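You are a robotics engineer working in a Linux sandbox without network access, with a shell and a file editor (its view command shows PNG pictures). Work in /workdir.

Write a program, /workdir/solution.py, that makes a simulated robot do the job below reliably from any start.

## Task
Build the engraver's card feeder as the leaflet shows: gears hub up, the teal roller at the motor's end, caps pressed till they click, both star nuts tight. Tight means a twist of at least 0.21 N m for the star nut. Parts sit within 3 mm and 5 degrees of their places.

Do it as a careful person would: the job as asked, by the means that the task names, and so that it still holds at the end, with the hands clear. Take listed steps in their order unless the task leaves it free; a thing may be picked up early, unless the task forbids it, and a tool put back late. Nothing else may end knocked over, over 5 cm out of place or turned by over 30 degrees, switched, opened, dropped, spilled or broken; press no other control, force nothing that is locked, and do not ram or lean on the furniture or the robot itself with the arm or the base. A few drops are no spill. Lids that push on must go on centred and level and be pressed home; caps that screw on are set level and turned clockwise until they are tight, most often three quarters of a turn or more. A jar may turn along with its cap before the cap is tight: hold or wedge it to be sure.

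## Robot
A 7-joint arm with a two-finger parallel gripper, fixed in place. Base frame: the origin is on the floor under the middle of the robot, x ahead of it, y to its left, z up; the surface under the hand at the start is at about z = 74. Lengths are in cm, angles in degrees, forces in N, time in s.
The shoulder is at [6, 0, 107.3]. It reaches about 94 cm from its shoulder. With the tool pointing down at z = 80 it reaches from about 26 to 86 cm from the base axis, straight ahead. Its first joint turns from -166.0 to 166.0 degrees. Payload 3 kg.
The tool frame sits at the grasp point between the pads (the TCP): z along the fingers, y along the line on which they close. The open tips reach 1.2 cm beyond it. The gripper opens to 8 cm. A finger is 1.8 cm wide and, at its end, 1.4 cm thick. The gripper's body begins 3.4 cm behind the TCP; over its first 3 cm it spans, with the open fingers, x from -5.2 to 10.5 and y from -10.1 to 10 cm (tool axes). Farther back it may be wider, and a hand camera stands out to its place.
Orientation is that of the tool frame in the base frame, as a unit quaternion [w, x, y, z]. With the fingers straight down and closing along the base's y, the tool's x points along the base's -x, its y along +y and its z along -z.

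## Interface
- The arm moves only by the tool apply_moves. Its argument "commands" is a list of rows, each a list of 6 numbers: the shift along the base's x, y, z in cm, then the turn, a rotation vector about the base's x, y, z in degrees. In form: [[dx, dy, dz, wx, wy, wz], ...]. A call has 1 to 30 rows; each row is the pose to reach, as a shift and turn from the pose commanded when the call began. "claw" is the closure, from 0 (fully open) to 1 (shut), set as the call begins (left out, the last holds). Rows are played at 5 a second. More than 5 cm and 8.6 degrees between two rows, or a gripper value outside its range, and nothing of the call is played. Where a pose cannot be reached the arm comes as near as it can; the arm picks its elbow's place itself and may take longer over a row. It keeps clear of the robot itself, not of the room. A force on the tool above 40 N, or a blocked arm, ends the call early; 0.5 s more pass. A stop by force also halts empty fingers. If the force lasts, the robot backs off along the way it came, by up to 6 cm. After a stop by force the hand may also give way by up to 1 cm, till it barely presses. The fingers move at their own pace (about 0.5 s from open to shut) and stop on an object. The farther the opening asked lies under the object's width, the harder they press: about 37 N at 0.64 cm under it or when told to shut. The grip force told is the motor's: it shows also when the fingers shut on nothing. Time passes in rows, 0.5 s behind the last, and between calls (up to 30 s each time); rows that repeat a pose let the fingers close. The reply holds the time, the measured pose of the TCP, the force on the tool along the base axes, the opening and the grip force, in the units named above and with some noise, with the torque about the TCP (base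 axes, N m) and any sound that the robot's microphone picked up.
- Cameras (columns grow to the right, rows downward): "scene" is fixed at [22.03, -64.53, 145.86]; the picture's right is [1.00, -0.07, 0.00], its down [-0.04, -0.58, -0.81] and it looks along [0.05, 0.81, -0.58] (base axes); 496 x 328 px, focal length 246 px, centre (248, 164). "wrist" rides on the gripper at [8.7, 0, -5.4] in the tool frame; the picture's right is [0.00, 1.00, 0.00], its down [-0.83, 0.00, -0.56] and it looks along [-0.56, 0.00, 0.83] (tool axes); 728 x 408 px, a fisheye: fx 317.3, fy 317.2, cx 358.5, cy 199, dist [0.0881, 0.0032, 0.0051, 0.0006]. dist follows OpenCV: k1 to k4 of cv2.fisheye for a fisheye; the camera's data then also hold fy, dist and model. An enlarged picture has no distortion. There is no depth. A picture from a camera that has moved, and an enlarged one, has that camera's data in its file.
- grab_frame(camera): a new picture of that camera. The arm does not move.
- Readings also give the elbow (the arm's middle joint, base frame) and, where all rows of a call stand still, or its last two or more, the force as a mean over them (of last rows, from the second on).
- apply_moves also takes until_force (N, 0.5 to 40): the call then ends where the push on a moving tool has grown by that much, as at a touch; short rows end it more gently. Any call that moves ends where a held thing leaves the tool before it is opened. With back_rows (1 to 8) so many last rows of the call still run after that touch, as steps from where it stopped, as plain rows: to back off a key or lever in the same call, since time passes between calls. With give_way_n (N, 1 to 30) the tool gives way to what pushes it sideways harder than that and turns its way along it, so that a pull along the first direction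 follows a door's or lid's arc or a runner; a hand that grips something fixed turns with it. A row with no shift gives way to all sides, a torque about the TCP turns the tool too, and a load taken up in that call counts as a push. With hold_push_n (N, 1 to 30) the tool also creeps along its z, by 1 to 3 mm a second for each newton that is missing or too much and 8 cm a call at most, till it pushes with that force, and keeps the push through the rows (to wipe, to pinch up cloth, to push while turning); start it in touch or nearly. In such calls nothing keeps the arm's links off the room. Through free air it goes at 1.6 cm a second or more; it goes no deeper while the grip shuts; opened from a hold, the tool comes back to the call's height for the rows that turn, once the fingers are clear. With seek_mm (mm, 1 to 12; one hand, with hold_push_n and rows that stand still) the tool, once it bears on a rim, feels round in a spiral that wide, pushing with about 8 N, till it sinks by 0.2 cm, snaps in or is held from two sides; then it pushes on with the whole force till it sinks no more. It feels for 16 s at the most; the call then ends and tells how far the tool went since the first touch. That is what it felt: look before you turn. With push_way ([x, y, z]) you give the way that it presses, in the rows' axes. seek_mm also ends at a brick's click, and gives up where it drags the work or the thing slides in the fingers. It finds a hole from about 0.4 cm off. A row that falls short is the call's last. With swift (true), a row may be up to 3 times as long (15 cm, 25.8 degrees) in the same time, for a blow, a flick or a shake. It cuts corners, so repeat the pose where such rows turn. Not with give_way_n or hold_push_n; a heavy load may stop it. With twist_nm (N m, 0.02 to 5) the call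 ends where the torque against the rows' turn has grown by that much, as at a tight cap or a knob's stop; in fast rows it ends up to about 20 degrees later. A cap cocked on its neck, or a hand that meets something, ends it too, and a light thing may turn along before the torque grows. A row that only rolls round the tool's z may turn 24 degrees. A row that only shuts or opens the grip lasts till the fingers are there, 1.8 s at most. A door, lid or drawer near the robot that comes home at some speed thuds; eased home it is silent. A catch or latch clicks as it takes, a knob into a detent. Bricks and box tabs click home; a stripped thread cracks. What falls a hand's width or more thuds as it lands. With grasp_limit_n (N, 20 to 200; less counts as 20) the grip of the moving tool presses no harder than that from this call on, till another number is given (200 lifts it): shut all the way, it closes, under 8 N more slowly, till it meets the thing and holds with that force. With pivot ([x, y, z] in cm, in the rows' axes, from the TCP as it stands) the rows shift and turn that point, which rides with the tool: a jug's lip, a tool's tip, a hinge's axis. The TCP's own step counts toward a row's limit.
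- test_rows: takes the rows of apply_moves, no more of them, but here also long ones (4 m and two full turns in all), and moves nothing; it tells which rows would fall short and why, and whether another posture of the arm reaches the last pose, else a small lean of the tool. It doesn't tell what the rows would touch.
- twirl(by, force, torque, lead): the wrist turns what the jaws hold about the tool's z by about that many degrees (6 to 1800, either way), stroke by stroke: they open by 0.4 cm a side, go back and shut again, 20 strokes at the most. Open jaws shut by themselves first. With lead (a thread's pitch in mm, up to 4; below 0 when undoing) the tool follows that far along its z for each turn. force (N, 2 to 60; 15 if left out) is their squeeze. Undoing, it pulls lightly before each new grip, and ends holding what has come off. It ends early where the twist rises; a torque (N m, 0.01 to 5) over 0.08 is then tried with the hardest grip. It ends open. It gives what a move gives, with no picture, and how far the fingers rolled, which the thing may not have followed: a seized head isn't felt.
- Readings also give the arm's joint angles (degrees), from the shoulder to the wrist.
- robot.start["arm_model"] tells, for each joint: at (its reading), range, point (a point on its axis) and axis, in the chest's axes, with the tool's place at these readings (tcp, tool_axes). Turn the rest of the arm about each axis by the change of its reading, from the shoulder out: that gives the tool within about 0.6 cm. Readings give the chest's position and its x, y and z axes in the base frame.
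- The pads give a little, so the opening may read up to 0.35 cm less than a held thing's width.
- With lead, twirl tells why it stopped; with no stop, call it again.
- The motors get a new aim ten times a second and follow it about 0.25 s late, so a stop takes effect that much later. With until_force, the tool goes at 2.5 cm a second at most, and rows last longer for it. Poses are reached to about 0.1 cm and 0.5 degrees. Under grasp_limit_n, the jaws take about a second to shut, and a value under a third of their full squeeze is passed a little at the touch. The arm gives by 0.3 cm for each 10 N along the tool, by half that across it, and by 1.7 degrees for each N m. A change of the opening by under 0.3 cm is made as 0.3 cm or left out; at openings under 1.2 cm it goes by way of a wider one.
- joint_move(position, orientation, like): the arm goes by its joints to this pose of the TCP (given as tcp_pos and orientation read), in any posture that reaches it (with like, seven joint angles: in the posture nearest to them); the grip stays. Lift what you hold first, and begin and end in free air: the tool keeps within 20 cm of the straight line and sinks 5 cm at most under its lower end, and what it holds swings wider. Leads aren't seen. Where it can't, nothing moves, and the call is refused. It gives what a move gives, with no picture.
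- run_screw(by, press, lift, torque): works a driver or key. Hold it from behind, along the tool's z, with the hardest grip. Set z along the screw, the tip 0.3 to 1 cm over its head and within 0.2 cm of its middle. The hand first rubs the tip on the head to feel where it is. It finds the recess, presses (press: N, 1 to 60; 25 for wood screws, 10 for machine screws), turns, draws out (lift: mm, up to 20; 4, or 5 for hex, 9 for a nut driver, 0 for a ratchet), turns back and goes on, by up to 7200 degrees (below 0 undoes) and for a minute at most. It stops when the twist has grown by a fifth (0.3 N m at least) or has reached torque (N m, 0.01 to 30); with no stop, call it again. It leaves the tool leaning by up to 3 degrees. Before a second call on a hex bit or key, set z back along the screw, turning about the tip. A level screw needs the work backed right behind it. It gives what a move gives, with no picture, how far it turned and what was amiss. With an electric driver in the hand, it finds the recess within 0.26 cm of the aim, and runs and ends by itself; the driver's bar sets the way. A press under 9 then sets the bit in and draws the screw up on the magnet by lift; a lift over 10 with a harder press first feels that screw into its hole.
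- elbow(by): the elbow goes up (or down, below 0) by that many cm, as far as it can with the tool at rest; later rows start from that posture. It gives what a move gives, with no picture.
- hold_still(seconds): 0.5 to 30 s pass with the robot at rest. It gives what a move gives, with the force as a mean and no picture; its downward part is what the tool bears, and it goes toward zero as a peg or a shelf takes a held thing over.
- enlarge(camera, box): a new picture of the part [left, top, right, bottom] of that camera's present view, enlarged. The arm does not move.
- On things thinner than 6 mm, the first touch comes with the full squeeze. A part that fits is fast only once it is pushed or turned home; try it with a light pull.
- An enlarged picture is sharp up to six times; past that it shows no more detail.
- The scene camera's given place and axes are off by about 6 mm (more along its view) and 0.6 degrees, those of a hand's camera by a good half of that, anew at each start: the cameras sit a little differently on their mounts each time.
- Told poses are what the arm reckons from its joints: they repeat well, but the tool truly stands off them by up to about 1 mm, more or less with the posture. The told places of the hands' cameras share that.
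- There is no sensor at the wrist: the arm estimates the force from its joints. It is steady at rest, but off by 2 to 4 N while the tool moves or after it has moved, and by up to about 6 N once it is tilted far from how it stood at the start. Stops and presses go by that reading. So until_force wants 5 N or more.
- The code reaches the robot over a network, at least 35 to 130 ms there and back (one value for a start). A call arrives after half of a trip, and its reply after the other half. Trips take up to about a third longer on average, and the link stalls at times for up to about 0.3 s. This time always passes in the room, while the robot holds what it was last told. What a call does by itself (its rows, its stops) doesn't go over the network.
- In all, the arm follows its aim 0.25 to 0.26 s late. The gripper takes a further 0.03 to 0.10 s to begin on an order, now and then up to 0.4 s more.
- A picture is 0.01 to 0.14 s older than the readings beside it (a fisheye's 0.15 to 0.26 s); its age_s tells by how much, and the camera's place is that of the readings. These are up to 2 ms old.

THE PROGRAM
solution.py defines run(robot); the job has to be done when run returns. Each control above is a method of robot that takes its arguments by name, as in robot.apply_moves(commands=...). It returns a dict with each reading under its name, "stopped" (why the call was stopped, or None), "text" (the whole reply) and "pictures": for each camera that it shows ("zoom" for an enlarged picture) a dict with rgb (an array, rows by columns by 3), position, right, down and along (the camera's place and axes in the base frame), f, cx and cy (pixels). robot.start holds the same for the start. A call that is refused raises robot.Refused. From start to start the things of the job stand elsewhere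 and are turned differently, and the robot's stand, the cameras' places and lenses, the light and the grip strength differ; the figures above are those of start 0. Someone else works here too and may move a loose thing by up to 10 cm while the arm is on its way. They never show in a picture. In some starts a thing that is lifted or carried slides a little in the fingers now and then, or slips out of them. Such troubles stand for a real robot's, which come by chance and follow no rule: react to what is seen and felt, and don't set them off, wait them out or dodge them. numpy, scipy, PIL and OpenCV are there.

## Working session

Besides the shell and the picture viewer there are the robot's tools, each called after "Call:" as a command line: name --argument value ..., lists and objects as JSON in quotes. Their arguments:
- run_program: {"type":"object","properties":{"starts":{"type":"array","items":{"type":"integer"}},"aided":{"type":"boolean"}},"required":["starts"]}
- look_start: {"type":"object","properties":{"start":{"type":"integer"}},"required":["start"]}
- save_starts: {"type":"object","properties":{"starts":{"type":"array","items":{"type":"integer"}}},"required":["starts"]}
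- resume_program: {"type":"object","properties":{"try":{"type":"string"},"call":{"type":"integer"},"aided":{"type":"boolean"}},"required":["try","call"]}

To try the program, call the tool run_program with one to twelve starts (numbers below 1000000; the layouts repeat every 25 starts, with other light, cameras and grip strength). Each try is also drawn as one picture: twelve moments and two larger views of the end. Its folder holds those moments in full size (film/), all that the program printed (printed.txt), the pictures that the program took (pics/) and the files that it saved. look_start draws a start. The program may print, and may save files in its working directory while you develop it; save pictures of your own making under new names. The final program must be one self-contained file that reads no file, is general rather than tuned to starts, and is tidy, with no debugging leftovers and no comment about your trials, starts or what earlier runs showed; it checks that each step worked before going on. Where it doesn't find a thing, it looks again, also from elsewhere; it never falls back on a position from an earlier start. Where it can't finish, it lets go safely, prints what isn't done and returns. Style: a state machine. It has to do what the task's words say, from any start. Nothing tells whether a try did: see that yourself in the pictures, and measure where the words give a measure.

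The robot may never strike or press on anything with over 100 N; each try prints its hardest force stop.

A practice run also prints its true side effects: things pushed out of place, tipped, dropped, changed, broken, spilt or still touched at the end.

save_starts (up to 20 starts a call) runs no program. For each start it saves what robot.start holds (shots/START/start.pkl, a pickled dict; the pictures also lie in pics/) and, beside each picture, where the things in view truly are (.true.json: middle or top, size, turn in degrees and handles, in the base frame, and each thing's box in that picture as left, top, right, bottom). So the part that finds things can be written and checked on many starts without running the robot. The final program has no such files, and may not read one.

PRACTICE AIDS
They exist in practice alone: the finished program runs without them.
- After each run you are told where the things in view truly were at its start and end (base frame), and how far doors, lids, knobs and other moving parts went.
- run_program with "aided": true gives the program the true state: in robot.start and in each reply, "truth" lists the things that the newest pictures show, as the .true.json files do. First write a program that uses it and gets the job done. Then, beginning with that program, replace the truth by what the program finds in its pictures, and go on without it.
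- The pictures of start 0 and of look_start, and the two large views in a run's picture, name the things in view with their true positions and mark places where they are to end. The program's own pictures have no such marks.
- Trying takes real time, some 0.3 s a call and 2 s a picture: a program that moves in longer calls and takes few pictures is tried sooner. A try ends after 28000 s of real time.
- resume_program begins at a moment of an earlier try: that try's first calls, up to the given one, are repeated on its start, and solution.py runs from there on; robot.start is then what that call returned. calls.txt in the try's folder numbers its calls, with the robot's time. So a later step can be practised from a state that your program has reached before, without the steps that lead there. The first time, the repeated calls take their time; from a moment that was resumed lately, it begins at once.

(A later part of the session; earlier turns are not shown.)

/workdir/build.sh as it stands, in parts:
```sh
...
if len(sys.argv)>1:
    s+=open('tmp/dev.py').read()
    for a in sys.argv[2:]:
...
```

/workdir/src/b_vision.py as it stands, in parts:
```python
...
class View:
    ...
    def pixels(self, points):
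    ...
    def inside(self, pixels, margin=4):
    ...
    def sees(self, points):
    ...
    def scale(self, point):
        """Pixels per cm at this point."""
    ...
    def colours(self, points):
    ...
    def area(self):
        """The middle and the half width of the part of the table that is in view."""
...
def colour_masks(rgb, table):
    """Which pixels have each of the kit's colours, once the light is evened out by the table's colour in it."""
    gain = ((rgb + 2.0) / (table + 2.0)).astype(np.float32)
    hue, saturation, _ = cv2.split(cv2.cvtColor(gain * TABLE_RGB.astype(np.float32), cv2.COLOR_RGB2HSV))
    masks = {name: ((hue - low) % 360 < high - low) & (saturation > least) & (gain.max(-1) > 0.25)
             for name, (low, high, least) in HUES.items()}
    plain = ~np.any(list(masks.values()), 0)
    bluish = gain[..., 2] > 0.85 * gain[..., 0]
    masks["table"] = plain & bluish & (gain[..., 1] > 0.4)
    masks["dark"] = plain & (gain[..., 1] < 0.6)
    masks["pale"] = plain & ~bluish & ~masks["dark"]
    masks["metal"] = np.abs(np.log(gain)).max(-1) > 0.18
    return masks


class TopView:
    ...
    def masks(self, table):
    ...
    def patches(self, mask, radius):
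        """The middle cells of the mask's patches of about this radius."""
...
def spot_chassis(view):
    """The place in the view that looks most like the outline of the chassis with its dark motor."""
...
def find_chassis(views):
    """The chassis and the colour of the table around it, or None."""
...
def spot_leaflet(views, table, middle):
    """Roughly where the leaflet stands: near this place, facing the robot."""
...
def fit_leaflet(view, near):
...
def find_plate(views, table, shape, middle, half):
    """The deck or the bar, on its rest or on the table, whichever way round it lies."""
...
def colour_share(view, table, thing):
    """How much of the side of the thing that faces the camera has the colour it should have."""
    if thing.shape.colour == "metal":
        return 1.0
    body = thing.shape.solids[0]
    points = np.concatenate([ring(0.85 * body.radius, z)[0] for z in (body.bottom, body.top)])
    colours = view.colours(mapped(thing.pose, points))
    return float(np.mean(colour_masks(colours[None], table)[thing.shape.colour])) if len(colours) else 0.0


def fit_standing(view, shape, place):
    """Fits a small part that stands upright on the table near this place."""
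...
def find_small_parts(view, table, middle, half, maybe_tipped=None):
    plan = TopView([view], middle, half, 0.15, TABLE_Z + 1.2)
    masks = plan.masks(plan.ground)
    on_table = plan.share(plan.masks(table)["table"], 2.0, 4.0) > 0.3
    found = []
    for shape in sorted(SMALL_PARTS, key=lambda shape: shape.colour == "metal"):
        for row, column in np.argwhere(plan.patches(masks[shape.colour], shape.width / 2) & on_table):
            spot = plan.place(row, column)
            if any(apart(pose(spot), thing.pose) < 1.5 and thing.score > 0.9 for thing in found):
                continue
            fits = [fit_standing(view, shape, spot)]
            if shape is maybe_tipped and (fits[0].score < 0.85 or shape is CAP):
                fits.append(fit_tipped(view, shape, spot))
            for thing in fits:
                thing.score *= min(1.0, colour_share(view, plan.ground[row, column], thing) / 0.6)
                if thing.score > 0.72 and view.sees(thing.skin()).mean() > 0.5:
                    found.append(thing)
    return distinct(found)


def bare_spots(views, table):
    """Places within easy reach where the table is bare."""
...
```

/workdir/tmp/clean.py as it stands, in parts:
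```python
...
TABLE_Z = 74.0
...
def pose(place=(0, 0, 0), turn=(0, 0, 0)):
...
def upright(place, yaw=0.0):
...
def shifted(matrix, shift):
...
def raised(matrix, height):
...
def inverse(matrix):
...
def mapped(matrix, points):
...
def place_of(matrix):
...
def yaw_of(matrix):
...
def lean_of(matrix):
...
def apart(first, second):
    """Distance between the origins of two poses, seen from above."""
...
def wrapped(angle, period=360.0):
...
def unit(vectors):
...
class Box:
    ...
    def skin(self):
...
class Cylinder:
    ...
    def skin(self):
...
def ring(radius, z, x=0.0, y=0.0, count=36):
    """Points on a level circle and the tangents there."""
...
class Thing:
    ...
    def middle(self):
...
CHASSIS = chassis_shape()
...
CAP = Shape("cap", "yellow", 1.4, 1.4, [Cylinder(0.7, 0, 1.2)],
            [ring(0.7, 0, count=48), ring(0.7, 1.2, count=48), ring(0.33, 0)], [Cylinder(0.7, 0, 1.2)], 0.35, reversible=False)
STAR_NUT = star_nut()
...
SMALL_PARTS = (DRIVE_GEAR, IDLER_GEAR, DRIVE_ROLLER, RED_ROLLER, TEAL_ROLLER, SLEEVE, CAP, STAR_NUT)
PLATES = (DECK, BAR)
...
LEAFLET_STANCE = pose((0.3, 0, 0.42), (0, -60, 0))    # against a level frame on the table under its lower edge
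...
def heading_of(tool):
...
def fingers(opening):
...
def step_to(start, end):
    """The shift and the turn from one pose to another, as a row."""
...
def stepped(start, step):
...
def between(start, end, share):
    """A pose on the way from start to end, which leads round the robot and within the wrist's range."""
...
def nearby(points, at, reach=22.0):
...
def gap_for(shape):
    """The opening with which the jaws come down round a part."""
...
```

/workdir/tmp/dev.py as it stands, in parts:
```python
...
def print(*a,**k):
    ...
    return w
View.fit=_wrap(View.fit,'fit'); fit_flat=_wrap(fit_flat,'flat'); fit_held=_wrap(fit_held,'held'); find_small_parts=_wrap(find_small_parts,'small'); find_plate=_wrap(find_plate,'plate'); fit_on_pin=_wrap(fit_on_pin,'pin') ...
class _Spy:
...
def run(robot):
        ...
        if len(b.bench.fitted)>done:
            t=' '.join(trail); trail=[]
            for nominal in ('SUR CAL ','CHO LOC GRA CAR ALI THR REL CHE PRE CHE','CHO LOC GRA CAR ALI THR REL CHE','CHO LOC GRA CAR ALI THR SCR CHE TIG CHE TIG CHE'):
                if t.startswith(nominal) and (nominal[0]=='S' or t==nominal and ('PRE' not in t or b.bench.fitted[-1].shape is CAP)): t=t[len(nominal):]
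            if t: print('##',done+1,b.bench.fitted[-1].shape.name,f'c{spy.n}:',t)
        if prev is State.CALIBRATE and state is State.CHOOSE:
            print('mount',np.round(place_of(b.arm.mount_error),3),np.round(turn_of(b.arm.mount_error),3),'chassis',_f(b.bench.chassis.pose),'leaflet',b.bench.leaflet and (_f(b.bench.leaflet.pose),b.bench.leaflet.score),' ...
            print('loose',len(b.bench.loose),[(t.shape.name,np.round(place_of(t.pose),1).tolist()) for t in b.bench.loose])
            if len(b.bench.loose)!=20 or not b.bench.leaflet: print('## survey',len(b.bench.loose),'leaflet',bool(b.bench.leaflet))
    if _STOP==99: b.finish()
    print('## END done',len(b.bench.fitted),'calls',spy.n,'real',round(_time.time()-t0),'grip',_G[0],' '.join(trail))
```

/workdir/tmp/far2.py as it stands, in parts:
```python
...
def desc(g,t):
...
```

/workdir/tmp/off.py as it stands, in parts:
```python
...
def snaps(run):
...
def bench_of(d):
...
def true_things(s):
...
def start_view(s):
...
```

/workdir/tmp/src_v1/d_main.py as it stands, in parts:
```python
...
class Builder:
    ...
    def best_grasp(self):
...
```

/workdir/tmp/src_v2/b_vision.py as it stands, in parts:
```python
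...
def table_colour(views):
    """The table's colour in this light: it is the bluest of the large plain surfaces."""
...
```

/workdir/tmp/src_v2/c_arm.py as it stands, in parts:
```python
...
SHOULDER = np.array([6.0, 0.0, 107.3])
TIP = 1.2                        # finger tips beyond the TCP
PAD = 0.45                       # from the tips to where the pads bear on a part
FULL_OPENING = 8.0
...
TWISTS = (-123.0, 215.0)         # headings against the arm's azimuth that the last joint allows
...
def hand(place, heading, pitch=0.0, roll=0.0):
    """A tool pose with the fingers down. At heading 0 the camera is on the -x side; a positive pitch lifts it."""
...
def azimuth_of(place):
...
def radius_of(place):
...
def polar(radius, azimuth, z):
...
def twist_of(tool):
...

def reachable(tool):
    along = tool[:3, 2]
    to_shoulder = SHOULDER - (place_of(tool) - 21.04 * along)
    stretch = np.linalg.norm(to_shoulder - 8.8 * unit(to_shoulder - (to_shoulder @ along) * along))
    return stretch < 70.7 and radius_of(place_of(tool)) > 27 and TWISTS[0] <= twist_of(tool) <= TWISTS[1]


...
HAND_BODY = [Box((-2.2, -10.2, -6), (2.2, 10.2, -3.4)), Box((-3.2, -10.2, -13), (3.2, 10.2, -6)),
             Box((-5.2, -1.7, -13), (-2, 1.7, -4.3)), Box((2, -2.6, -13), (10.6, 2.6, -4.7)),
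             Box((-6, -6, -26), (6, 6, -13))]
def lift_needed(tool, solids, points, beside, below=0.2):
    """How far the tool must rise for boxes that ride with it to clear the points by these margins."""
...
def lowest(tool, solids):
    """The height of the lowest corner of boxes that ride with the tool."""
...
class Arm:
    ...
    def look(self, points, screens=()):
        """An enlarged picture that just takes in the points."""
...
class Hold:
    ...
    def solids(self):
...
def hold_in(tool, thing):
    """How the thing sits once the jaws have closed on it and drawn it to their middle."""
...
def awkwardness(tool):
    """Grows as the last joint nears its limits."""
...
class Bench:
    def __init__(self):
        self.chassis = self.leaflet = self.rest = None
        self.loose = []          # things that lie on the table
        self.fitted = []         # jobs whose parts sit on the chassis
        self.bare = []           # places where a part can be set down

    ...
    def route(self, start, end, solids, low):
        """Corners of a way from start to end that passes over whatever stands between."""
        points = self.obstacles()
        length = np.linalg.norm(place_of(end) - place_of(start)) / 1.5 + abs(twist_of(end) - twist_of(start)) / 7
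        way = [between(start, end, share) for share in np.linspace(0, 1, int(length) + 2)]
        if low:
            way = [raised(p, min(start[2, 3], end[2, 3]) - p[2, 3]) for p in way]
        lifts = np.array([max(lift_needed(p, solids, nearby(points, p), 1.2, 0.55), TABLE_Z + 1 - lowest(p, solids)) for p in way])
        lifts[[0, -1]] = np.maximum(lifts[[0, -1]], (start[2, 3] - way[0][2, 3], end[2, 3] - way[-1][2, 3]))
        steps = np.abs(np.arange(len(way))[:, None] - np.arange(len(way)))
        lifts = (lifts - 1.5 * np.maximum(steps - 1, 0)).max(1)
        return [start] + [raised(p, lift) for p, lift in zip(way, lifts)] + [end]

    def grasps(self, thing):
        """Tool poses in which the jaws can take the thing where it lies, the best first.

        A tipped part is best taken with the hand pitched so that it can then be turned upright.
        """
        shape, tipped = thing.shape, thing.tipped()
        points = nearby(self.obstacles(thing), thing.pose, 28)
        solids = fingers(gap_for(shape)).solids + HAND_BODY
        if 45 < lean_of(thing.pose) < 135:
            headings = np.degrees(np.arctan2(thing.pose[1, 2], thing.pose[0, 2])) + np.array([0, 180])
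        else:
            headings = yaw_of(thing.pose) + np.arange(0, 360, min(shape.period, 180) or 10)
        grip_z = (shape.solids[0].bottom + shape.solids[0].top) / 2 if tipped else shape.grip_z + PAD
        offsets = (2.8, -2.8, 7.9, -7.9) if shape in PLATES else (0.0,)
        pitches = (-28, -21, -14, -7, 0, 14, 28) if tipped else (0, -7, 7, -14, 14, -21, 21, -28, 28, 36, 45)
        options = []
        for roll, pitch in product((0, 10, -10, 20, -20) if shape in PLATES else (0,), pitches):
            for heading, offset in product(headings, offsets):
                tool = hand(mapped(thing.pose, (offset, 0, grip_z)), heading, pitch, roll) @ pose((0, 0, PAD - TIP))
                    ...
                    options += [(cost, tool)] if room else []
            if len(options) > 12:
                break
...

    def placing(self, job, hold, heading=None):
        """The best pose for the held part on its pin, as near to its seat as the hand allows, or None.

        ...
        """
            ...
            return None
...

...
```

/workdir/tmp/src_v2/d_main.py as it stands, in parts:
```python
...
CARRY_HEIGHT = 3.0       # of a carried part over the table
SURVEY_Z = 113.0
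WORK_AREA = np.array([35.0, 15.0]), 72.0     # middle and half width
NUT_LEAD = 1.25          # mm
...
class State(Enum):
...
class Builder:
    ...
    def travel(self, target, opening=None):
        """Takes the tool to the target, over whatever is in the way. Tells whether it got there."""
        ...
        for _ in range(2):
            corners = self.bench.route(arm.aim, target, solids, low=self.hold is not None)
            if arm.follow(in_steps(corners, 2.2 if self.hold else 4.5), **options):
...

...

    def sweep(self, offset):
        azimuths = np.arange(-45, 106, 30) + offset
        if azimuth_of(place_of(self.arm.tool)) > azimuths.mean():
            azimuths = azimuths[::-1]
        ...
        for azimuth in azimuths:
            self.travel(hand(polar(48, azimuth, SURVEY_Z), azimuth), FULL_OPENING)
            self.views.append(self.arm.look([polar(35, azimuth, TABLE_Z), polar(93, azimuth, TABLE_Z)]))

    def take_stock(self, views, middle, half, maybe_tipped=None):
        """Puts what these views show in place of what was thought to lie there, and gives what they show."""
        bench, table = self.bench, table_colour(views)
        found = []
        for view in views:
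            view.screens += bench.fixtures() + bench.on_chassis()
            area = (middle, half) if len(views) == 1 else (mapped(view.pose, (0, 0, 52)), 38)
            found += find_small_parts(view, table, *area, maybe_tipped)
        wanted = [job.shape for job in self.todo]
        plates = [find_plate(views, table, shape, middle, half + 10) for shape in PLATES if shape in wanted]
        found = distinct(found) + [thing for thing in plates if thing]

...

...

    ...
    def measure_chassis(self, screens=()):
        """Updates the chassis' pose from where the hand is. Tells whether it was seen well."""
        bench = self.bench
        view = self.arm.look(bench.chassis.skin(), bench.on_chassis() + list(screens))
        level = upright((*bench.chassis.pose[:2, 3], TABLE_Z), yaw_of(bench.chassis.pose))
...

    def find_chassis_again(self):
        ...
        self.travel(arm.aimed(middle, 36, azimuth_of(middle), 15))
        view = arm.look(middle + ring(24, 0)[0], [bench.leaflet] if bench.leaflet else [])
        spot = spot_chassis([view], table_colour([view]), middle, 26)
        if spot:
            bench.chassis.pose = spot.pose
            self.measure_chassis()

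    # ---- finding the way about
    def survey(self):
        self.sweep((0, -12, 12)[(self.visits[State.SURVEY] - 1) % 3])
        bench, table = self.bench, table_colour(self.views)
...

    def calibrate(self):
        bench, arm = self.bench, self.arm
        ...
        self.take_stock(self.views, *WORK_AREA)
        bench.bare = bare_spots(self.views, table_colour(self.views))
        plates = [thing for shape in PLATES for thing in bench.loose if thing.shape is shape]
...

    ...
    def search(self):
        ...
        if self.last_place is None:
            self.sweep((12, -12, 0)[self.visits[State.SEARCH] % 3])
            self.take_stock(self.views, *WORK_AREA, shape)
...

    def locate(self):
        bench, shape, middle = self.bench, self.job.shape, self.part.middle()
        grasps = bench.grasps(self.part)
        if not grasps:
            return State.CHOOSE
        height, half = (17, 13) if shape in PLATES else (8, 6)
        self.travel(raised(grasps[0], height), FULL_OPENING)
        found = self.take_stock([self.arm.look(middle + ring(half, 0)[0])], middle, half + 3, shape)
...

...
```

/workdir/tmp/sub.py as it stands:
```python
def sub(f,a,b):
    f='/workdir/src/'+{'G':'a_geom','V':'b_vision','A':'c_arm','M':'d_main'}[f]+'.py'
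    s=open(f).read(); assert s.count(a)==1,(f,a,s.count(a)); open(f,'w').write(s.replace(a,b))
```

```bash
cd /workdir/tmp && cat > t6.py <<'E'
from off import *
from multiprocessing import Pool
cv2.setNumThreads(1)
def one(s):
    v=start_view(s); T=true_things(s); ch=[t for t in T if t.shape is CHASSIS][0]; v.screens=[ch]
    vis=[t for t in T if t.shape in SMALL_PARTS and v.inside(v.pixels(t.skin()),15).all() and v.sees(t.skin()).mean()>.8 and v.scale(t.middle())>7]
    if not vis: return s,0,[],[],[]
    tb=np.median(np.concatenate([v.colours(mapped(t.pose,ring(4,0)[0])) for t in vis]),0)
    F=find_small_parts(v,tb,*v.area())
    miss=[f"{t.shape.name}({v.scale(t.middle()):.0f},{fit_standing(v,t.shape,place_of(t.pose)).score:.2f})" for t in vis if not any(f.shape is t.shape and apart(f.pose,t.pose)<1.5 for f in F)]
    extra=[f"{f.shape.name} {f.score:.2f}"+''.join('@'+t.shape.name for t in T if apart(f.pose,t.pose)<2.5) for f in F if f.shape not in(CAP,STAR_NUT) and not any(f.shape is t.shape and apart(f.pose,t.pose)<1.5 for t in T) or any(f.shape is not t.shape and apart(f.pose,t.pose)<2.5 for t in T)]
    return s,len(vis),miss,extra,[(f.shape.name,f.score) for f in F]
R=Pool(2).map(one,range(65))
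print('total',sum(r[1] for r in R))
for r in R:
    if r[2] or r[3]: print(r[0],r[1],'MISS',r[2],'EXTRA',r[3])
for sh in SMALL_PARTS: a=[x for r in R for n,x in r[4] if n==sh.name]; print(sh.name,len(a),np.percentile(a,(0,10,50)).round(2))
E
time OMP_NUM_THREADS=1 python3 t6.py
```

```text
total 341
0 9 MISS ['drive gear(10,0.71)'] EXTRA []
1 7 MISS ['red roller(7,0.85)', 'red roller(8,0.82)'] EXTRA ['spacer sleeve 0.77@red roller', 'spacer sleeve 0.75@red roller']
3 5 MISS ['red roller(9,0.75)', 'red roller(9,0.77)'] EXTRA ['spacer sleeve 0.80@red roller', 'spacer sleeve 0.77@red roller', 'spacer sleeve 0.74@teal roller']
8 5 MISS ['drive gear(8,0.47)'] EXTRA []
12 5 MISS ['drive gear(8,0.67)'] EXTRA []
14 4 MISS ['drive gear(8,0.75)', 'idler gear(9,0.70)'] EXTRA []
15 2 MISS ['red roller(9,0.75)'] EXTRA ['spacer sleeve 0.81@red roller']
17 4 MISS ['idler gear(12,0.66)'] EXTRA []
19 4 MISS ['red roller(8,0.87)', 'spacer sleeve(8,0.62)'] EXTRA ['spacer sleeve 0.90@spacer sleeve', 'red roller 0.87@red roller']
20 5 MISS ['drive gear(8,0.63)', 'idler gear(9,0.62)'] EXTRA []
21 4 MISS ['drive gear(10,0.58)'] EXTRA []
22 5 MISS ['drive gear(8,0.64)', 'drive gear(8,0.59)', 'drive gear(9,0.69)', 'idler gear(8,0.65)'] EXTRA []
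23 5 MISS ['drive roller(7,0.84)'] EXTRA ['spacer sleeve 0.85@red roller']
24 6 MISS ['red roller(8,0.77)'] EXTRA ['spacer sleeve 0.82@red roller']
25 4 MISS ['drive gear(10,0.48)', 'drive gear(9,0.63)', 'idler gear(8,0.60)', 'idler gear(11,0.55)'] EXTRA ['spacer sleeve 0.86']
26 4 MISS ['drive gear(8,0.55)', 'drive gear(8,0.54)', 'drive gear(8,0.65)', 'idler gear(9,0.45)'] EXTRA []
27 5 MISS ['drive gear(10,0.68)'] EXTRA []
28 5 MISS [] EXTRA ['spacer sleeve 0.85@teal roller']
29 3 MISS ['red roller(9,0.72)'] EXTRA ['spacer sleeve 0.79@red roller']
32 6 MISS ['drive gear(8,0.63)', 'idler gear(9,0.69)'] EXTRA []
34 4 MISS ['teal roller(9,0.75)'] EXTRA ['spacer sleeve 0.75@teal roller']
36 6 MISS [] EXTRA ['spacer sleeve 0.79@red roller']
37 9 MISS ['drive gear(8,0.62)', 'drive gear(7,0.71)', 'idler gear(8,0.72)', 'idler gear(8,0.65)'] EXTRA []
40 5 MISS ['red roller(7,0.86)'] EXTRA ['spacer sleeve 0.81@red roller']
42 5 MISS ['drive gear(10,0.80)', 'drive gear(10,0.69)', 'idler gear(9,0.86)', 'idler gear(11,0.71)'] EXTRA []
43 3 MISS [] EXTRA ['spacer sleeve 0.83@teal roller']
46 4 MISS ['drive gear(10,0.68)', 'drive gear(12,0.71)', 'idler gear(11,0.65)'] EXTRA []
48 4 MISS ['drive gear(7,0.58)', 'drive gear(8,0.49)', 'idler gear(9,0.60)'] EXTRA []
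49 4 MISS ['drive gear(9,0.68)', 'teal roller(8,0.70)'] EXTRA ['spacer sleeve 0.81@teal roller', 'spacer sleeve 0.79@red roller', 'spacer sleeve 0.77@red roller']
51 4 MISS ['drive gear(8,0.55)', 'drive gear(8,0.61)', 'idler gear(9,0.65)'] EXTRA ['spacer sleeve 0.72@idler gear']
52 6 MISS [] EXTRA ['spacer sleeve 0.88@red roller']
53 6 MISS ['teal roller(7,0.78)', 'drive roller(8,0.92)', 'drive roller(8,0.91)'] EXTRA ['spacer sleeve 0.81@teal roller']
56 6 MISS ['red roller(9,0.73)'] EXTRA ['spacer sleeve 0.75@red roller']
57 5 MISS ['teal roller(8,0.73)', 'red roller(8,0.77)', 'drive roller(9,0.88)'] EXTRA ['spacer sleeve 0.79@teal roller', 'spacer sleeve 0.77@red roller']
59 7 MISS ['drive gear(9,0.51)'] EXTRA []
60 5 MISS ['drive gear(8,0.48)', 'drive gear(9,0.44)', 'idler gear(8,0.61)', 'idler gear(10,0.75)'] EXTRA []
61 9 MISS ['drive gear(11,0.72)'] EXTRA []
62 9 MISS ['drive gear(8,0.67)', 'idler gear(9,0.75)', 'idler gear(9,0.78)'] EXTRA []
63 9 MISS ['teal roller(9,0.76)', 'red roller(8,0.80)'] EXTRA ['spacer sleeve 0.82@red roller', 'spacer sleeve 0.80@teal roller']
drive gear 25 [0.74 0.75 0.81]
idler gear 13 [0.73 0.73 0.79]
drive roller 136 [0.73 0.82 0.91]
red roller 61 [0.75 0.82 0.87]
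teal roller 35 [0.78 0.79 0.85]
spacer sleeve 92 [0.72 0.77 0.9 ]
cap 133 [0.72 0.79 0.99]
star nut 45 [0.77 0.86 0.92]
real	0m55.570s
user	1m39.124s
sys	0m0.942s
```

```bash
cd /workdir/tmp && python3 - <<'E'
from sub import sub
sub('V','''    masks["metal"] = np.abs(np.log(gain)).max(-1) > 0.18
    return masks''','''    masks["metal"] = plain
    masks["any"] = np.abs(np.log(gain)).max(-1) > 0.18
    return masks''')
sub('V','''    if thing.shape.colour == "metal":
        return 1.0
''','')
sub('V','''        for row, column in np.argwhere(plan.patches(masks[shape.colour], shape.width / 2) & on_table):
''','''        mask = masks["any" if shape.colour == "metal" else shape.colour]
        for row, column in np.argwhere(plan.patches(mask, shape.width / 2) & on_table):
''')
sub('A','''def reachable(tool):
    along = tool[:3, 2]
    to_shoulder = SHOULDER - (place_of(tool) - 21.04 * along)
    stretch = np.linalg.norm(to_shoulder - 8.8 * unit(to_shoulder - (to_shoulder @ along) * along))
    return stretch < 70.7 and radius_of(place_of(tool)) > 27 and TWISTS[0] <= twist_of(tool) <= TWISTS[1]
''','''def overstretch(tool):
    """By how much the wrist would be too far from the shoulder."""
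    along = tool[:3, 2]
    to_shoulder = SHOULDER - (place_of(tool) - 21.04 * along)
    return max(0.0, np.linalg.norm(to_shoulder - 8.8 * unit(to_shoulder - (to_shoulder @ along) * along)) - 70.9)


def reachable(tool):
    return not overstretch(tool) and radius_of(place_of(tool)) > 27 and TWISTS[0] <= twist_of(tool) <= TWISTS[1]


def drawn_in(tool):
    """The pose, moved toward the robot if it is too far out."""
    return shifted(tool, 1.05 * overstretch(tool) * unit((SHOULDER - place_of(tool)) * (1, 1, 0)))
''')
sub('A','''            way = [raised(p, min(start[2, 3], end[2, 3]) - p[2, 3]) for p in way]
''','''            way = [raised(p, min(start[2, 3], end[2, 3]) - p[2, 3]) for p in way]
        way[1:-1] = map(drawn_in, way[1:-1])
''')
s=open('/workdir/src/c_arm.py').read()
a=s.index("        pitches = (-28"); b=s.index("            if len(options) > 12")
s=s[:a]+'''        pitches = (-28, -21, -14, -7, 0, 14, 28, 45) if tipped else (0, -7, 7, -14, 14, -21, 21, -28, 28, -33, 36, 45, 54)
        top = mapped(thing.pose, shape.solids[0].skin())[:, 2].max()
        options = []
        for roll, pitch in product((0, 10, -10, 20, -20), pitches):
            on_pad = 0.0 if tipped or shape in PLATES else -0.6 * np.sin(np.radians(pitch))
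            tips = [(on_pad, side * shape.width / 2, TIP) for side in (-1, 1)]
            for heading, offset in product(headings, offsets):
                tool = hand(mapped(thing.pose, (offset, 0, grip_z)), heading, pitch, roll) @ pose((-on_pad, 0, PAD - TIP))
                tool = raised(tool, max(0.0, TABLE_Z + 0.2 - lowest(tool, solids[:2])))
                if reachable(tool) and lowest(tool, HAND_BODY) > TABLE_Z + 0.6 and mapped(tool, tips)[:, 2].max() < top - 0.3:
                    room = next((m for m in (1.2, 0.8, 0.5, 0.25, 0.05) if not lift_needed(tool, solids, points, m)), 0)
                    swing = hold_in(tool, thing).swing()
                    cost = abs(swing - 15 * tipped) / (3 if tipped else 7) + abs(offset) / 3 + abs(roll) / 2
                    options += [(cost + awkwardness(tool) - 2 * room, tool)] if room else []
'''+s[b:]
open('/workdir/src/c_arm.py','w').write(s)
sub('A','''        self.chassis = self.leaflet = self.rest = None
''','''        self.chassis = self.leaflet = self.rest = None
        self.table = None        # its colour in this light
''')
sub('M',"SURVEY_Z = 113.0\n","SURVEY_Z = 118.0\nSWEEPS = ((38, 0), (50, 12), (38, -12))     # radius of the hand's arc, and shift of its stops along it\n")
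sub('M','''    def sweep(self, offset):
        azimuths = np.arange(-45, 106, 30) + offset
''','''    def sweep(self, number):
        """Takes a wide picture of the table and one of its far side from each of six places."""
        radius, offset = SWEEPS[number % len(SWEEPS)]
        azimuths = np.arange(-45, 106, 30) + offset
''')
sub('M','''            self.travel(hand(polar(48, azimuth, SURVEY_Z), azimuth), FULL_OPENING)
            self.views.append(self.arm.look([polar(35, azimuth, TABLE_Z), polar(93, azimuth, TABLE_Z)]))
''','''            self.travel(hand(polar(radius, azimuth, SURVEY_Z), azimuth), FULL_OPENING)
            self.views.append(self.arm.look([polar(r, azimuth, TABLE_Z) for r in (radius - 6, 93)]))
            self.views.append(self.arm.look([polar(r, azimuth + aside, TABLE_Z) for r in (48, 92) for aside in (-16, 16)]))
''')
sub('M','''        bench, table = self.bench, table_colour(views)
''','''        bench = self.bench
''')
sub('M','''            area = (middle, half) if len(views) == 1 else (mapped(view.pose, (0, 0, 52)), 38)
            found += find_small_parts(view, table, *area, maybe_tipped)
''','''            area = (middle, half) if len(views) == 1 else view.area()
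            found += find_small_parts(view, bench.table, *area, maybe_tipped)
''')
sub('M',"find_plate(views, table, shape","find_plate(views, bench.table, shape")
sub('M','''        spot = spot_chassis([view], table_colour([view]), middle, 26)
        if spot:
            bench.chassis.pose = spot.pose
            self.measure_chassis()
''','''        found = find_chassis([view])
        if found:
            bench.chassis = found[0]
''')
s=open('/workdir/src/d_main.py').read()
a=s.index("        self.sweep((0, -12, 12)"); b=s.index("    def calibrate")
s=s[:a]+'''        bench, attempt = self.bench, self.visits[State.SURVEY]
        self.sweep(attempt - 1)
        found = find_chassis(self.views[::2])
        if found is None:
            return State.SURVEY
        bench.chassis, bench.table = found
        spot = spot_leaflet(self.views[::2], bench.table, place_of(bench.chassis.pose))
        azimuth = azimuth_of(place_of(spot.pose))
        self.travel(hand(polar(42, azimuth, SURVEY_Z), azimuth, -15))
        view = self.arm.look(mapped(spot.pose, [(x, y, 0) for x in (-4, 30) for y in (-26, 26)]), [bench.chassis])
        bench.leaflet = fit_leaflet(view, spot.pose)
        return State.CALIBRATE if bench.leaflet.score > 0.8 - 0.1 * attempt else State.SURVEY

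'''+s[b:]
open('/workdir/src/d_main.py','w').write(s)
sub('M',"bare_spots(self.views, table_colour(self.views))","bare_spots(self.views, bench.table)")
sub('M',"self.sweep((12, -12, 0)[self.visits[State.SEARCH] % 3])","self.sweep(self.visits[State.SEARCH])")
sub('M',"[bench.leaflet] if bench.leaflet else [])","[bench.leaflet])")
sub('M',"self.bench.route(arm.aim, target, solids","self.bench.route(arm.aim, drawn_in(target), solids")
sub('M','''        grasps = bench.grasps(self.part)
        if not grasps:
            return State.CHOOSE
        height, half''','''        grasp = bench.best_grasp(self.job, self.part)
        if grasp is None:
            return State.CHOOSE
        height, half''')
sub('M',"raised(grasps[0], height)","raised(grasp, height)")
sub('M','''        grasps = bench.grasps(self.part)
        if not grasps:
            return State.CHOOSE
        grasp = next((g for g in grasps[:8] if bench.placing(self.job, hold_in(g, self.part)) is not None), grasps[0])
''','''        grasp = bench.best_grasp(self.job, self.part)
        if grasp is None:
            return State.CHOOSE
''')
sub('A','''    def placing(self''','''    def best_grasp(self, job, thing):
        """If possible one from which the part can go straight onto its pin. None if it cannot be taken."""
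        grasps = self.grasps(thing)
        direct = (tool for tool in grasps[:8] if self.placing(job, hold_in(tool, thing)) is not None)
        return next(direct, grasps[0] if grasps else None)

    def placing(self''')
E
sed -i "s/spot_leaflet=_wrap(spot_leaflet,'leaflet')/fit_leaflet=_wrap(fit_leaflet,'leaflet')/" dev.py
cat > t2.py <<'E'
from off import *
from far2 import desc
t=hand((0,0,0),0,28); print(mapped(t,[(-.6*np.sin(np.radians(28)),0,0)]))
for run in sorted(glob.glob('../runs/02[3]_start*')):
    ds=[x for x in snaps(run[8:]) if x['state']=='CHOOSE']
    if not ds: continue
    b=bench_of(ds[0]); o=[]
    for t in b.loose:
        L=mapped(inverse(b.leaflet.pose@inverse(LEAFLET_STANCE)),place_of(t.pose)); r=radius_of(place_of(t.pose))
        if r>82:
            t0=time.time(); G=b.grasps(t); o.append(f"{t.shape.name[-6:]} r{r:.0f} L({L[0]:.1f},{L[1]:.0f}) g{len(G)} {G and desc(G[0],t)} {time.time()-t0:.1f}s")
    if o: print(run[8:],'; '.join(o))
E
python3 t2.py; python3 far2.py | tail -3
```

```text
[[ 0.24871127  0.         -0.13224213]]
023_start19 cap r83 L(4.4,-26) g7 sw-28 roll-0 off-0.0 tw44 1.2s; ng bar r83 L(-3.0,27) g12 sw-0 roll-10 off-2.8 tw63 1.3s
023_start2 cap r86 L(5.2,-27) g0 [] 0.7s
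023_start22 cap r84 L(9.0,-29) g1 sw45 roll0 off-0.1 tw214 1.1s; ng bar r88 L(-4.3,23) g1 sw0 roll-20 off-7.9 tw57 0.2s
023_start4 e gear r84 L(-9.5,45) g15 sw-21 roll-0 off-0.0 tw15 0.0s
023_start5 ar nut r88 L(-1.8,-40) g1 sw45 roll0 off-0.2 tw202 0.0s
023_start8 ng bar r84 L(0.5,34) g13 sw-14 roll-10 off-3.0 tw69 0.5s
drive gear 80 13 sw-7 roll-0 off-0.0 tw40 | drive gear 84 14 sw-21 roll0 off-0.0 tw30 | drive gear 86 17 sw-28 roll0 off-0.1 tw20 | drive gear 88 5 sw45 roll0 off-0.2 tw160 | drive gear 90 0 [] | drive gear 92 0 [] | 
cap 80 13 sw-7 roll-0 off-0.0 tw40 | cap 84 14 sw-21 roll0 off-0.0 tw30 | cap 86 17 sw-28 roll0 off-0.1 tw20 | cap 88 5 sw45 roll0 off-0.2 tw160 | cap 90 0 [] | cap 92 0 [] | 
spacer sleeve 80 13 sw-7 roll-0 off-0.0 tw40 | spacer sleeve 84 14 sw-21 roll0 off-0.0 tw30 | spacer sleeve 86 18 sw-28 roll0 off-0.1 tw20 | spacer sleeve 88 14 sw45 roll0 off-0.2 tw160 | spacer sleeve 90 0 [] | spacer sleeve 92 0 [] | 
```

```bash
cd /workdir/tmp && cat > t7.py <<'E'
from off import *
def q7_of(tool):
    along = tool[:3, 2]; ts = SHOULDER - (place_of(tool) - 21.04 * along); l=ts@tool[:3,:3]
    return wrapped(np.degrees(np.arctan2(l[1],l[0]))-45)+45
def stretch(tool):
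    along = tool[:3, 2]; ts = SHOULDER - (place_of(tool) - 21.04 * along)
    return np.linalg.norm(ts - 8.8 * unit(ts - (ts @ along) * along))
print(q7_of(hand(polar(60,20,80),60)))
for run,name in (('023_start2','cap'),('023_start22','cap'),('023_start5','star nut')):
    b=bench_of([x for x in snaps(run) if x['state']=='CHOOSE'][0]); t=max((t for t in b.loose if t.shape.name==name),key=lambda t:radius_of(place_of(t.pose)))
    pts=b.leaflet.skin(); pts=nearby(pts,t.pose,30); shape=t.shape; solids=fingers(gap_for(shape)).solids+HAND_BODY; az=azimuth_of(place_of(t.pose)); out=[]
    for roll,pitch,tw in product(range(-15,16,5),range(-36,70,4),range(-135,225,5)):
        on_pad=-0.6*np.sin(np.radians(pitch)); tips=[(on_pad,s*shape.width/2,TIP) for s in(-1,1)]
        tool=hand(mapped(t.pose,(0,0,shape.grip_z+PAD)),az+tw,pitch,roll)@pose((-on_pad,0,PAD-TIP))
        if stretch(tool)>71.5: continue
        tool=raised(tool,max(0,TABLE_Z+.2-lowest(tool,solids[:2])))
        if lowest(tool,HAND_BODY)<TABLE_Z+.5: continue
        tz=mapped(tool,tips)[:,2].max()-74
        if tz>1.0: continue
        room=next((m for m in (2,1.2,.8,.5,.25,.05) if not lift_needed(tool,solids,pts,m)),0)
        if room: out.append((roll,pitch,tw,round(q7_of(tool)),round(float(stretch(tool)),1),room,round(float(tz),2)))
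    print(run,len(out))
    for roll in range(-15,16,5):
      for lo,hi in((-135,-60),(-60,120),(120,209),(209,226)):
        o=[x for x in out if x[0]==roll and lo<=x[3]<hi]
        if o: print('  ',len(o),sorted(o,key=lambda x:x[4])[0],sorted(o,key=lambda x:(-x[5],x[4]))[0])
E
python3 t7.py
```

```text
40.0
023_start2 54
   15 (-5, 48, 205, -128, 68.7, 0.25, 0.86) (-5, 48, 210, -123, 69.0, 2, 0.86)
   1 (-5, -28, 45, 58, 71.2, 0.25, 0.81) (-5, -28, 45, 58, 71.2, 0.25, 0.81)
   16 (0, 48, 210, -121, 68.8, 0.5, 0.56) (0, 48, 215, -115, 69.1, 2, 0.56)
   22 (5, 48, 215, -114, 68.7, 1.2, 0.86) (5, 48, -135, -103, 69.6, 2, 0.86)
023_start22 109
   4 (-10, -12, 50, 53, 71.0, 0.05, 0.97) (-10, -12, 60, 64, 71.2, 2, 0.97)
   24 (-5, 48, 210, -122, 67.4, 2, 0.86) (-5, 48, 210, -122, 67.4, 2, 0.86)
   11 (-5, -28, 45, 58, 69.5, 1.2, 0.81) (-5, -28, 50, 64, 69.9, 2, 0.81)
   31 (0, 48, 210, -121, 67.1, 0.05, 0.56) (0, 48, 215, -115, 67.5, 2, 0.56)
   4 (0, -28, 40, 52, 70.0, 0.5, 0.5) (0, -28, 50, 63, 71.0, 2, 0.5)
   34 (5, 48, 215, -113, 67.1, 2, 0.86) (5, 48, 215, -113, 67.1, 2, 0.86)
   1 (5, -28, 40, 52, 70.9, 0.8, 0.81) (5, -28, 40, 52, 70.9, 0.8, 0.81)
023_start5 147
   2 (-5, 44, 205, -133, 70.9, 2, 1.0) (-5, 44, 205, -133, 70.9, 2, 1.0)
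   1 (-5, 44, 140, 113, 71.2, 2, 1.0) (-5, 44, 140, 113, 71.2, 2, 1.0)
   36 (-5, 44, 170, 163, 70.1, 2, 1.0) (-5, 44, 170, 163, 70.1, 2, 1.0)
   5 (-5, 44, 195, 212, 70.4, 2, 1.0) (-5, 44, 195, 212, 70.4, 2, 1.0)
   7 (0, 48, 205, -129, 70.4, 2, 0.69) (0, 48, 205, -129, 70.4, 2, 0.69)
   1 (0, 48, 145, 116, 71.1, 2, 0.69) (0, 48, 145, 116, 71.1, 2, 0.69)
   43 (0, 48, 165, 146, 70.1, 2, 0.69) (0, 48, 165, 146, 70.1, 2, 0.69)
   8 (0, 48, 195, 214, 70.1, 2, 0.69) (0, 48, 195, 214, 70.1, 2, 0.69)
   7 (5, 44, 205, -134, 70.4, 2, 1.0) (5, 44, 205, -134, 70.4, 2, 1.0)
   32 (5, 44, 180, 176, 70.1, 2, 1.0) (5, 44, 180, 176, 70.1, 2, 1.0)
   5 (5, 44, 200, 217, 70.2, 2, 1.0) (5, 44, 200, 217, 70.2, 2, 1.0)
```

```bash
cd /workdir/tmp && python3 - <<'E'
from sub import sub
sub('A','''def twist_of(tool):
    return wrapped(heading_of(tool) - azimuth_of(place_of(tool)) - np.mean(TWISTS)) + np.mean(TWISTS)


def overstretch(tool):
    """By how much the wrist would be too far from the shoulder."""
    along = tool[:3, 2]
    to_shoulder = SHOULDER - (place_of(tool) - 21.04 * along)
    return max(0.0, np.linalg.norm(to_shoulder - 8.8 * unit(to_shoulder - (to_shoulder @ along) * along)) - 70.9)
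''','''def twist_of(tool):
    """How far the hand is turned about its axis from where the camera is on the shoulder's side."""
    x, y, _ = (SHOULDER - place_of(tool)) @ tool[:3, :3]
    return wrapped(np.degrees(np.arctan2(y, x)) - np.mean(TWISTS)) + np.mean(TWISTS)


def overstretch(tool):
    """By how much the wrist would be too far from the shoulder."""
    x, y, z = (SHOULDER - place_of(tool)) @ tool[:3, :3]
    return max(0.0, np.hypot(np.hypot(x, y) - WRIST_ASIDE, z + WRIST_BACK) - ARM_LENGTH)
''')
sub('A',"TWISTS = (-123.0, 215.0)         # headings against the arm's azimuth that the last joint allows\n",
 "TWISTS = (-125.0, 215.0)         # that the last joint allows\n")
sub('A',"SHOULDER = np.array([6.0, 0.0, 107.3])\n","SHOULDER = np.array([6.0, 0.0, 107.3])\nARM_LENGTH = 70.9                # from the shoulder to the wrist, not quite stretched\nWRIST_BACK, WRIST_ASIDE = 21.04, 8.8     # from the TCP\n")
sub('A','''    first, last = (upright((0, 0, 0), -heading_of(p)) @ shifted(p, -place_of(p)) for p in (start, end))
    return upright(polar(radius, azimuth, z), azimuth + twist) @ stepped(first, share * step_to(first, last))
''','''    along = unit((1 - share) * start[:3, 2] + share * end[:3, 2])
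    lean = np.degrees(np.arccos(np.clip(-along[2], -1, 1))) * unit(np.cross(along, (0, 0, 1)))
    tool = pose(polar(radius, azimuth, z), lean) @ hand((0, 0, 0), 0)
    return tool @ pose(turn=(0, 0, twist_of(tool) - twist))
''')
sub('A','''        length = np.linalg.norm(place_of(end) - place_of(start)) / 1.5 + abs(twist_of(end) - twist_of(start)) / 7
''','''        turn = max(abs(twist_of(end) - twist_of(start)), np.linalg.norm(step_to(start, end)[3:]))
        length = np.linalg.norm(place_of(end) - place_of(start)) / 1.5 + turn / 7
''')
sub('A','''        if 45 < lean_of(thing.pose) < 135:
            headings = np.degrees(np.arctan2(thing.pose[1, 2], thing.pose[0, 2])) + np.array([0, 180])
        else:
            headings = yaw_of(thing.pose) + np.arange(0, 360, min(shape.period, 180) or 10)
''','''        lying = 45 < lean_of(thing.pose) < 135
        first_heading = np.degrees(np.arctan2(thing.pose[1, 2], thing.pose[0, 2])) if lying else yaw_of(thing.pose)
''')
sub('A','''            for heading, offset in product(headings, offsets):
''','''            spacing = 180 if lying or shape in PLATES else 60 if shape is STAR_NUT and not pitch else 10
            for heading, offset in product(first_heading + np.arange(0, 360, spacing), offsets):
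''')
sub('A',"28, -33, 36, 45, 54)","28, 36, 42, 48, 54)")
E
python3 t2.py; python3 far2.py; cat > t8.py <<'E'
from off import *
rng=np.random.default_rng(0); w=0
for i in range(200):
    a,b=[hand(polar(rng.uniform(40,75),rng.uniform(-40,90),rng.uniform(76,110)),rng.uniform(0,360),rng.uniform(-28,55),rng.choice([0,10])) for _ in range(2)]
    w=max(w,np.abs(between(a,b,0)-a).max(),np.abs(between(a,b,1)-b).max())
print(w)
E
python3 t8.py
```

```text
[[ 0.24871127  0.         -0.13224213]]
023_start19 cap r83 L(4.4,-26) g9 sw-28 roll-0 off-0.0 tw45 1.4s; ng bar r83 L(-3.0,27) g11 sw-0 roll-10 off-2.8 tw61 1.4s
023_start2 cap r86 L(5.2,-27) g2 sw42 roll0 off-0.1 tw-110 0.8s
023_start22 cap r84 L(9.0,-29) g8 sw36 roll0 off-0.0 tw-107 1.2s; ng bar r88 L(-4.3,23) g1 sw0 roll-20 off-7.9 tw50 0.6s
023_start4 e gear r84 L(-9.5,45) g15 sw-21 roll-0 off-0.0 tw19 0.0s
023_start5 ar nut r88 L(-1.8,-40) g12 sw36 roll0 off-0.1 tw166 0.1s
023_start8 ng bar r84 L(0.5,34) g13 sw-14 roll-10 off-3.0 tw76 0.5s
4 deck 15 [('sw0 roll-0 off-2.8 tw58', True), ('sw0 roll-0 off2.8 tw62', True)] 0.1
4 bearing bar 14 [('sw0 roll-0 off2.8 tw65', True), ('sw-7 roll0 off2.9 tw68', True)] 0.0
8 deck 16 [('sw0 roll0 off-2.8 tw64', True), ('sw0 roll0 off2.8 tw68', True)] 0.0
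8 bearing bar 13 [('sw14 roll10 off3.0 tw-103', False), ('sw-0 roll10 off7.9 tw-108', False)] 0.1
16 deck 19 [('sw0 roll0 off-2.8 tw56', True), ('sw0 roll0 off2.8 tw60', True)] 0.0
16 bearing bar 14 [('sw-14 roll0 off3.0 tw69', True), ('sw-21 roll0 off3.1 tw72', True)] 0.0
19 deck 16 [('sw0 roll0 off-2.8 tw57', True), ('sw0 roll0 off2.8 tw61', True)] 0.0
19 bearing bar 14 [('sw-7 roll0 off8.0 tw69', True), ('sw-21 roll0 off8.2 tw76', True)] 0.0
20 deck 15 [('sw0 roll0 off-2.8 tw64', True), ('sw0 roll0 off2.8 tw68', True)] 0.0
20 bearing bar 14 [('sw-21 roll0 off3.1 tw79', True), ('sw21 roll0 off3.1 tw-101', True)] 0.1
22 deck 13 [('sw-7 roll0 off2.9 tw53', True), ('sw-14 roll0 off3.0 tw56', True)] 0.0
22 bearing bar 13 [('sw36 roll0 off8.3 tw-105', True), ('sw42 roll-0 off8.4 tw-100', False)] 0.1
24 deck 16 [('sw0 roll0 off-2.8 tw60', True), ('sw0 roll0 off2.8 tw64', True)] 0.0
24 bearing bar 15 [('sw-7 roll-0 off2.9 tw70', True), ('sw-14 roll0 off3.0 tw73', True)] 0.0
drive gear 80 13 sw-7 roll-0 off-0.0 tw42 | drive gear 84 13 sw-21 roll0 off-0.0 tw37 | drive gear 86 16 sw-28 roll0 off-0.1 tw28 | drive gear 88 7 sw42 roll-0 off-0.2 tw160 | drive gear 90 0 [] | drive gear 92 0 [] | 
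cap 80 13 sw-7 roll-0 off-0.0 tw42 | cap 84 13 sw-21 roll0 off-0.0 tw37 | cap 86 16 sw-28 roll0 off-0.1 tw28 | cap 88 7 sw42 roll-0 off-0.2 tw160 | cap 90 0 [] | cap 92 0 [] | 
spacer sleeve 80 13 sw-7 roll-0 off-0.0 tw42 | spacer sleeve 84 13 sw-21 roll0 off-0.0 tw37 | spacer sleeve 86 18 sw-28 roll0 off-0.1 tw27 | spacer sleeve 88 16 sw42 roll-0 off-0.2 tw143 | spacer sleeve 90 0 [] | spacer sleeve 92 0 [] | 
4.984025852618201e-10
```

```bash
cd /workdir && python3 - <<'E'
s=open('tmp/dev.py').read()
s=s.replace("""            if len(b.bench.loose)!=20 or not b.bench.leaflet: print('## survey',len(b.bench.loose),'leaflet',bool(b.bench.leaflet))""",
"""            have,want=Counter(t.shape.name for t in b.bench.loose),Counter(j.shape.name for j in b.todo)
            if have!=want or b.bench.leaflet.score<.9 or _STOP==0: print('## survey missing',dict(want-have),'extra',dict(have-want),'leaflet',round(b.bench.leaflet.score,2),'low',[(t.shape.name,round(t.score,2)) for t in b.bench.loose if t.score<.85])""")
open('tmp/dev.py','w').write(s)
E
./build.sh dev "_STOP=0"
```

```text
(no output)
```

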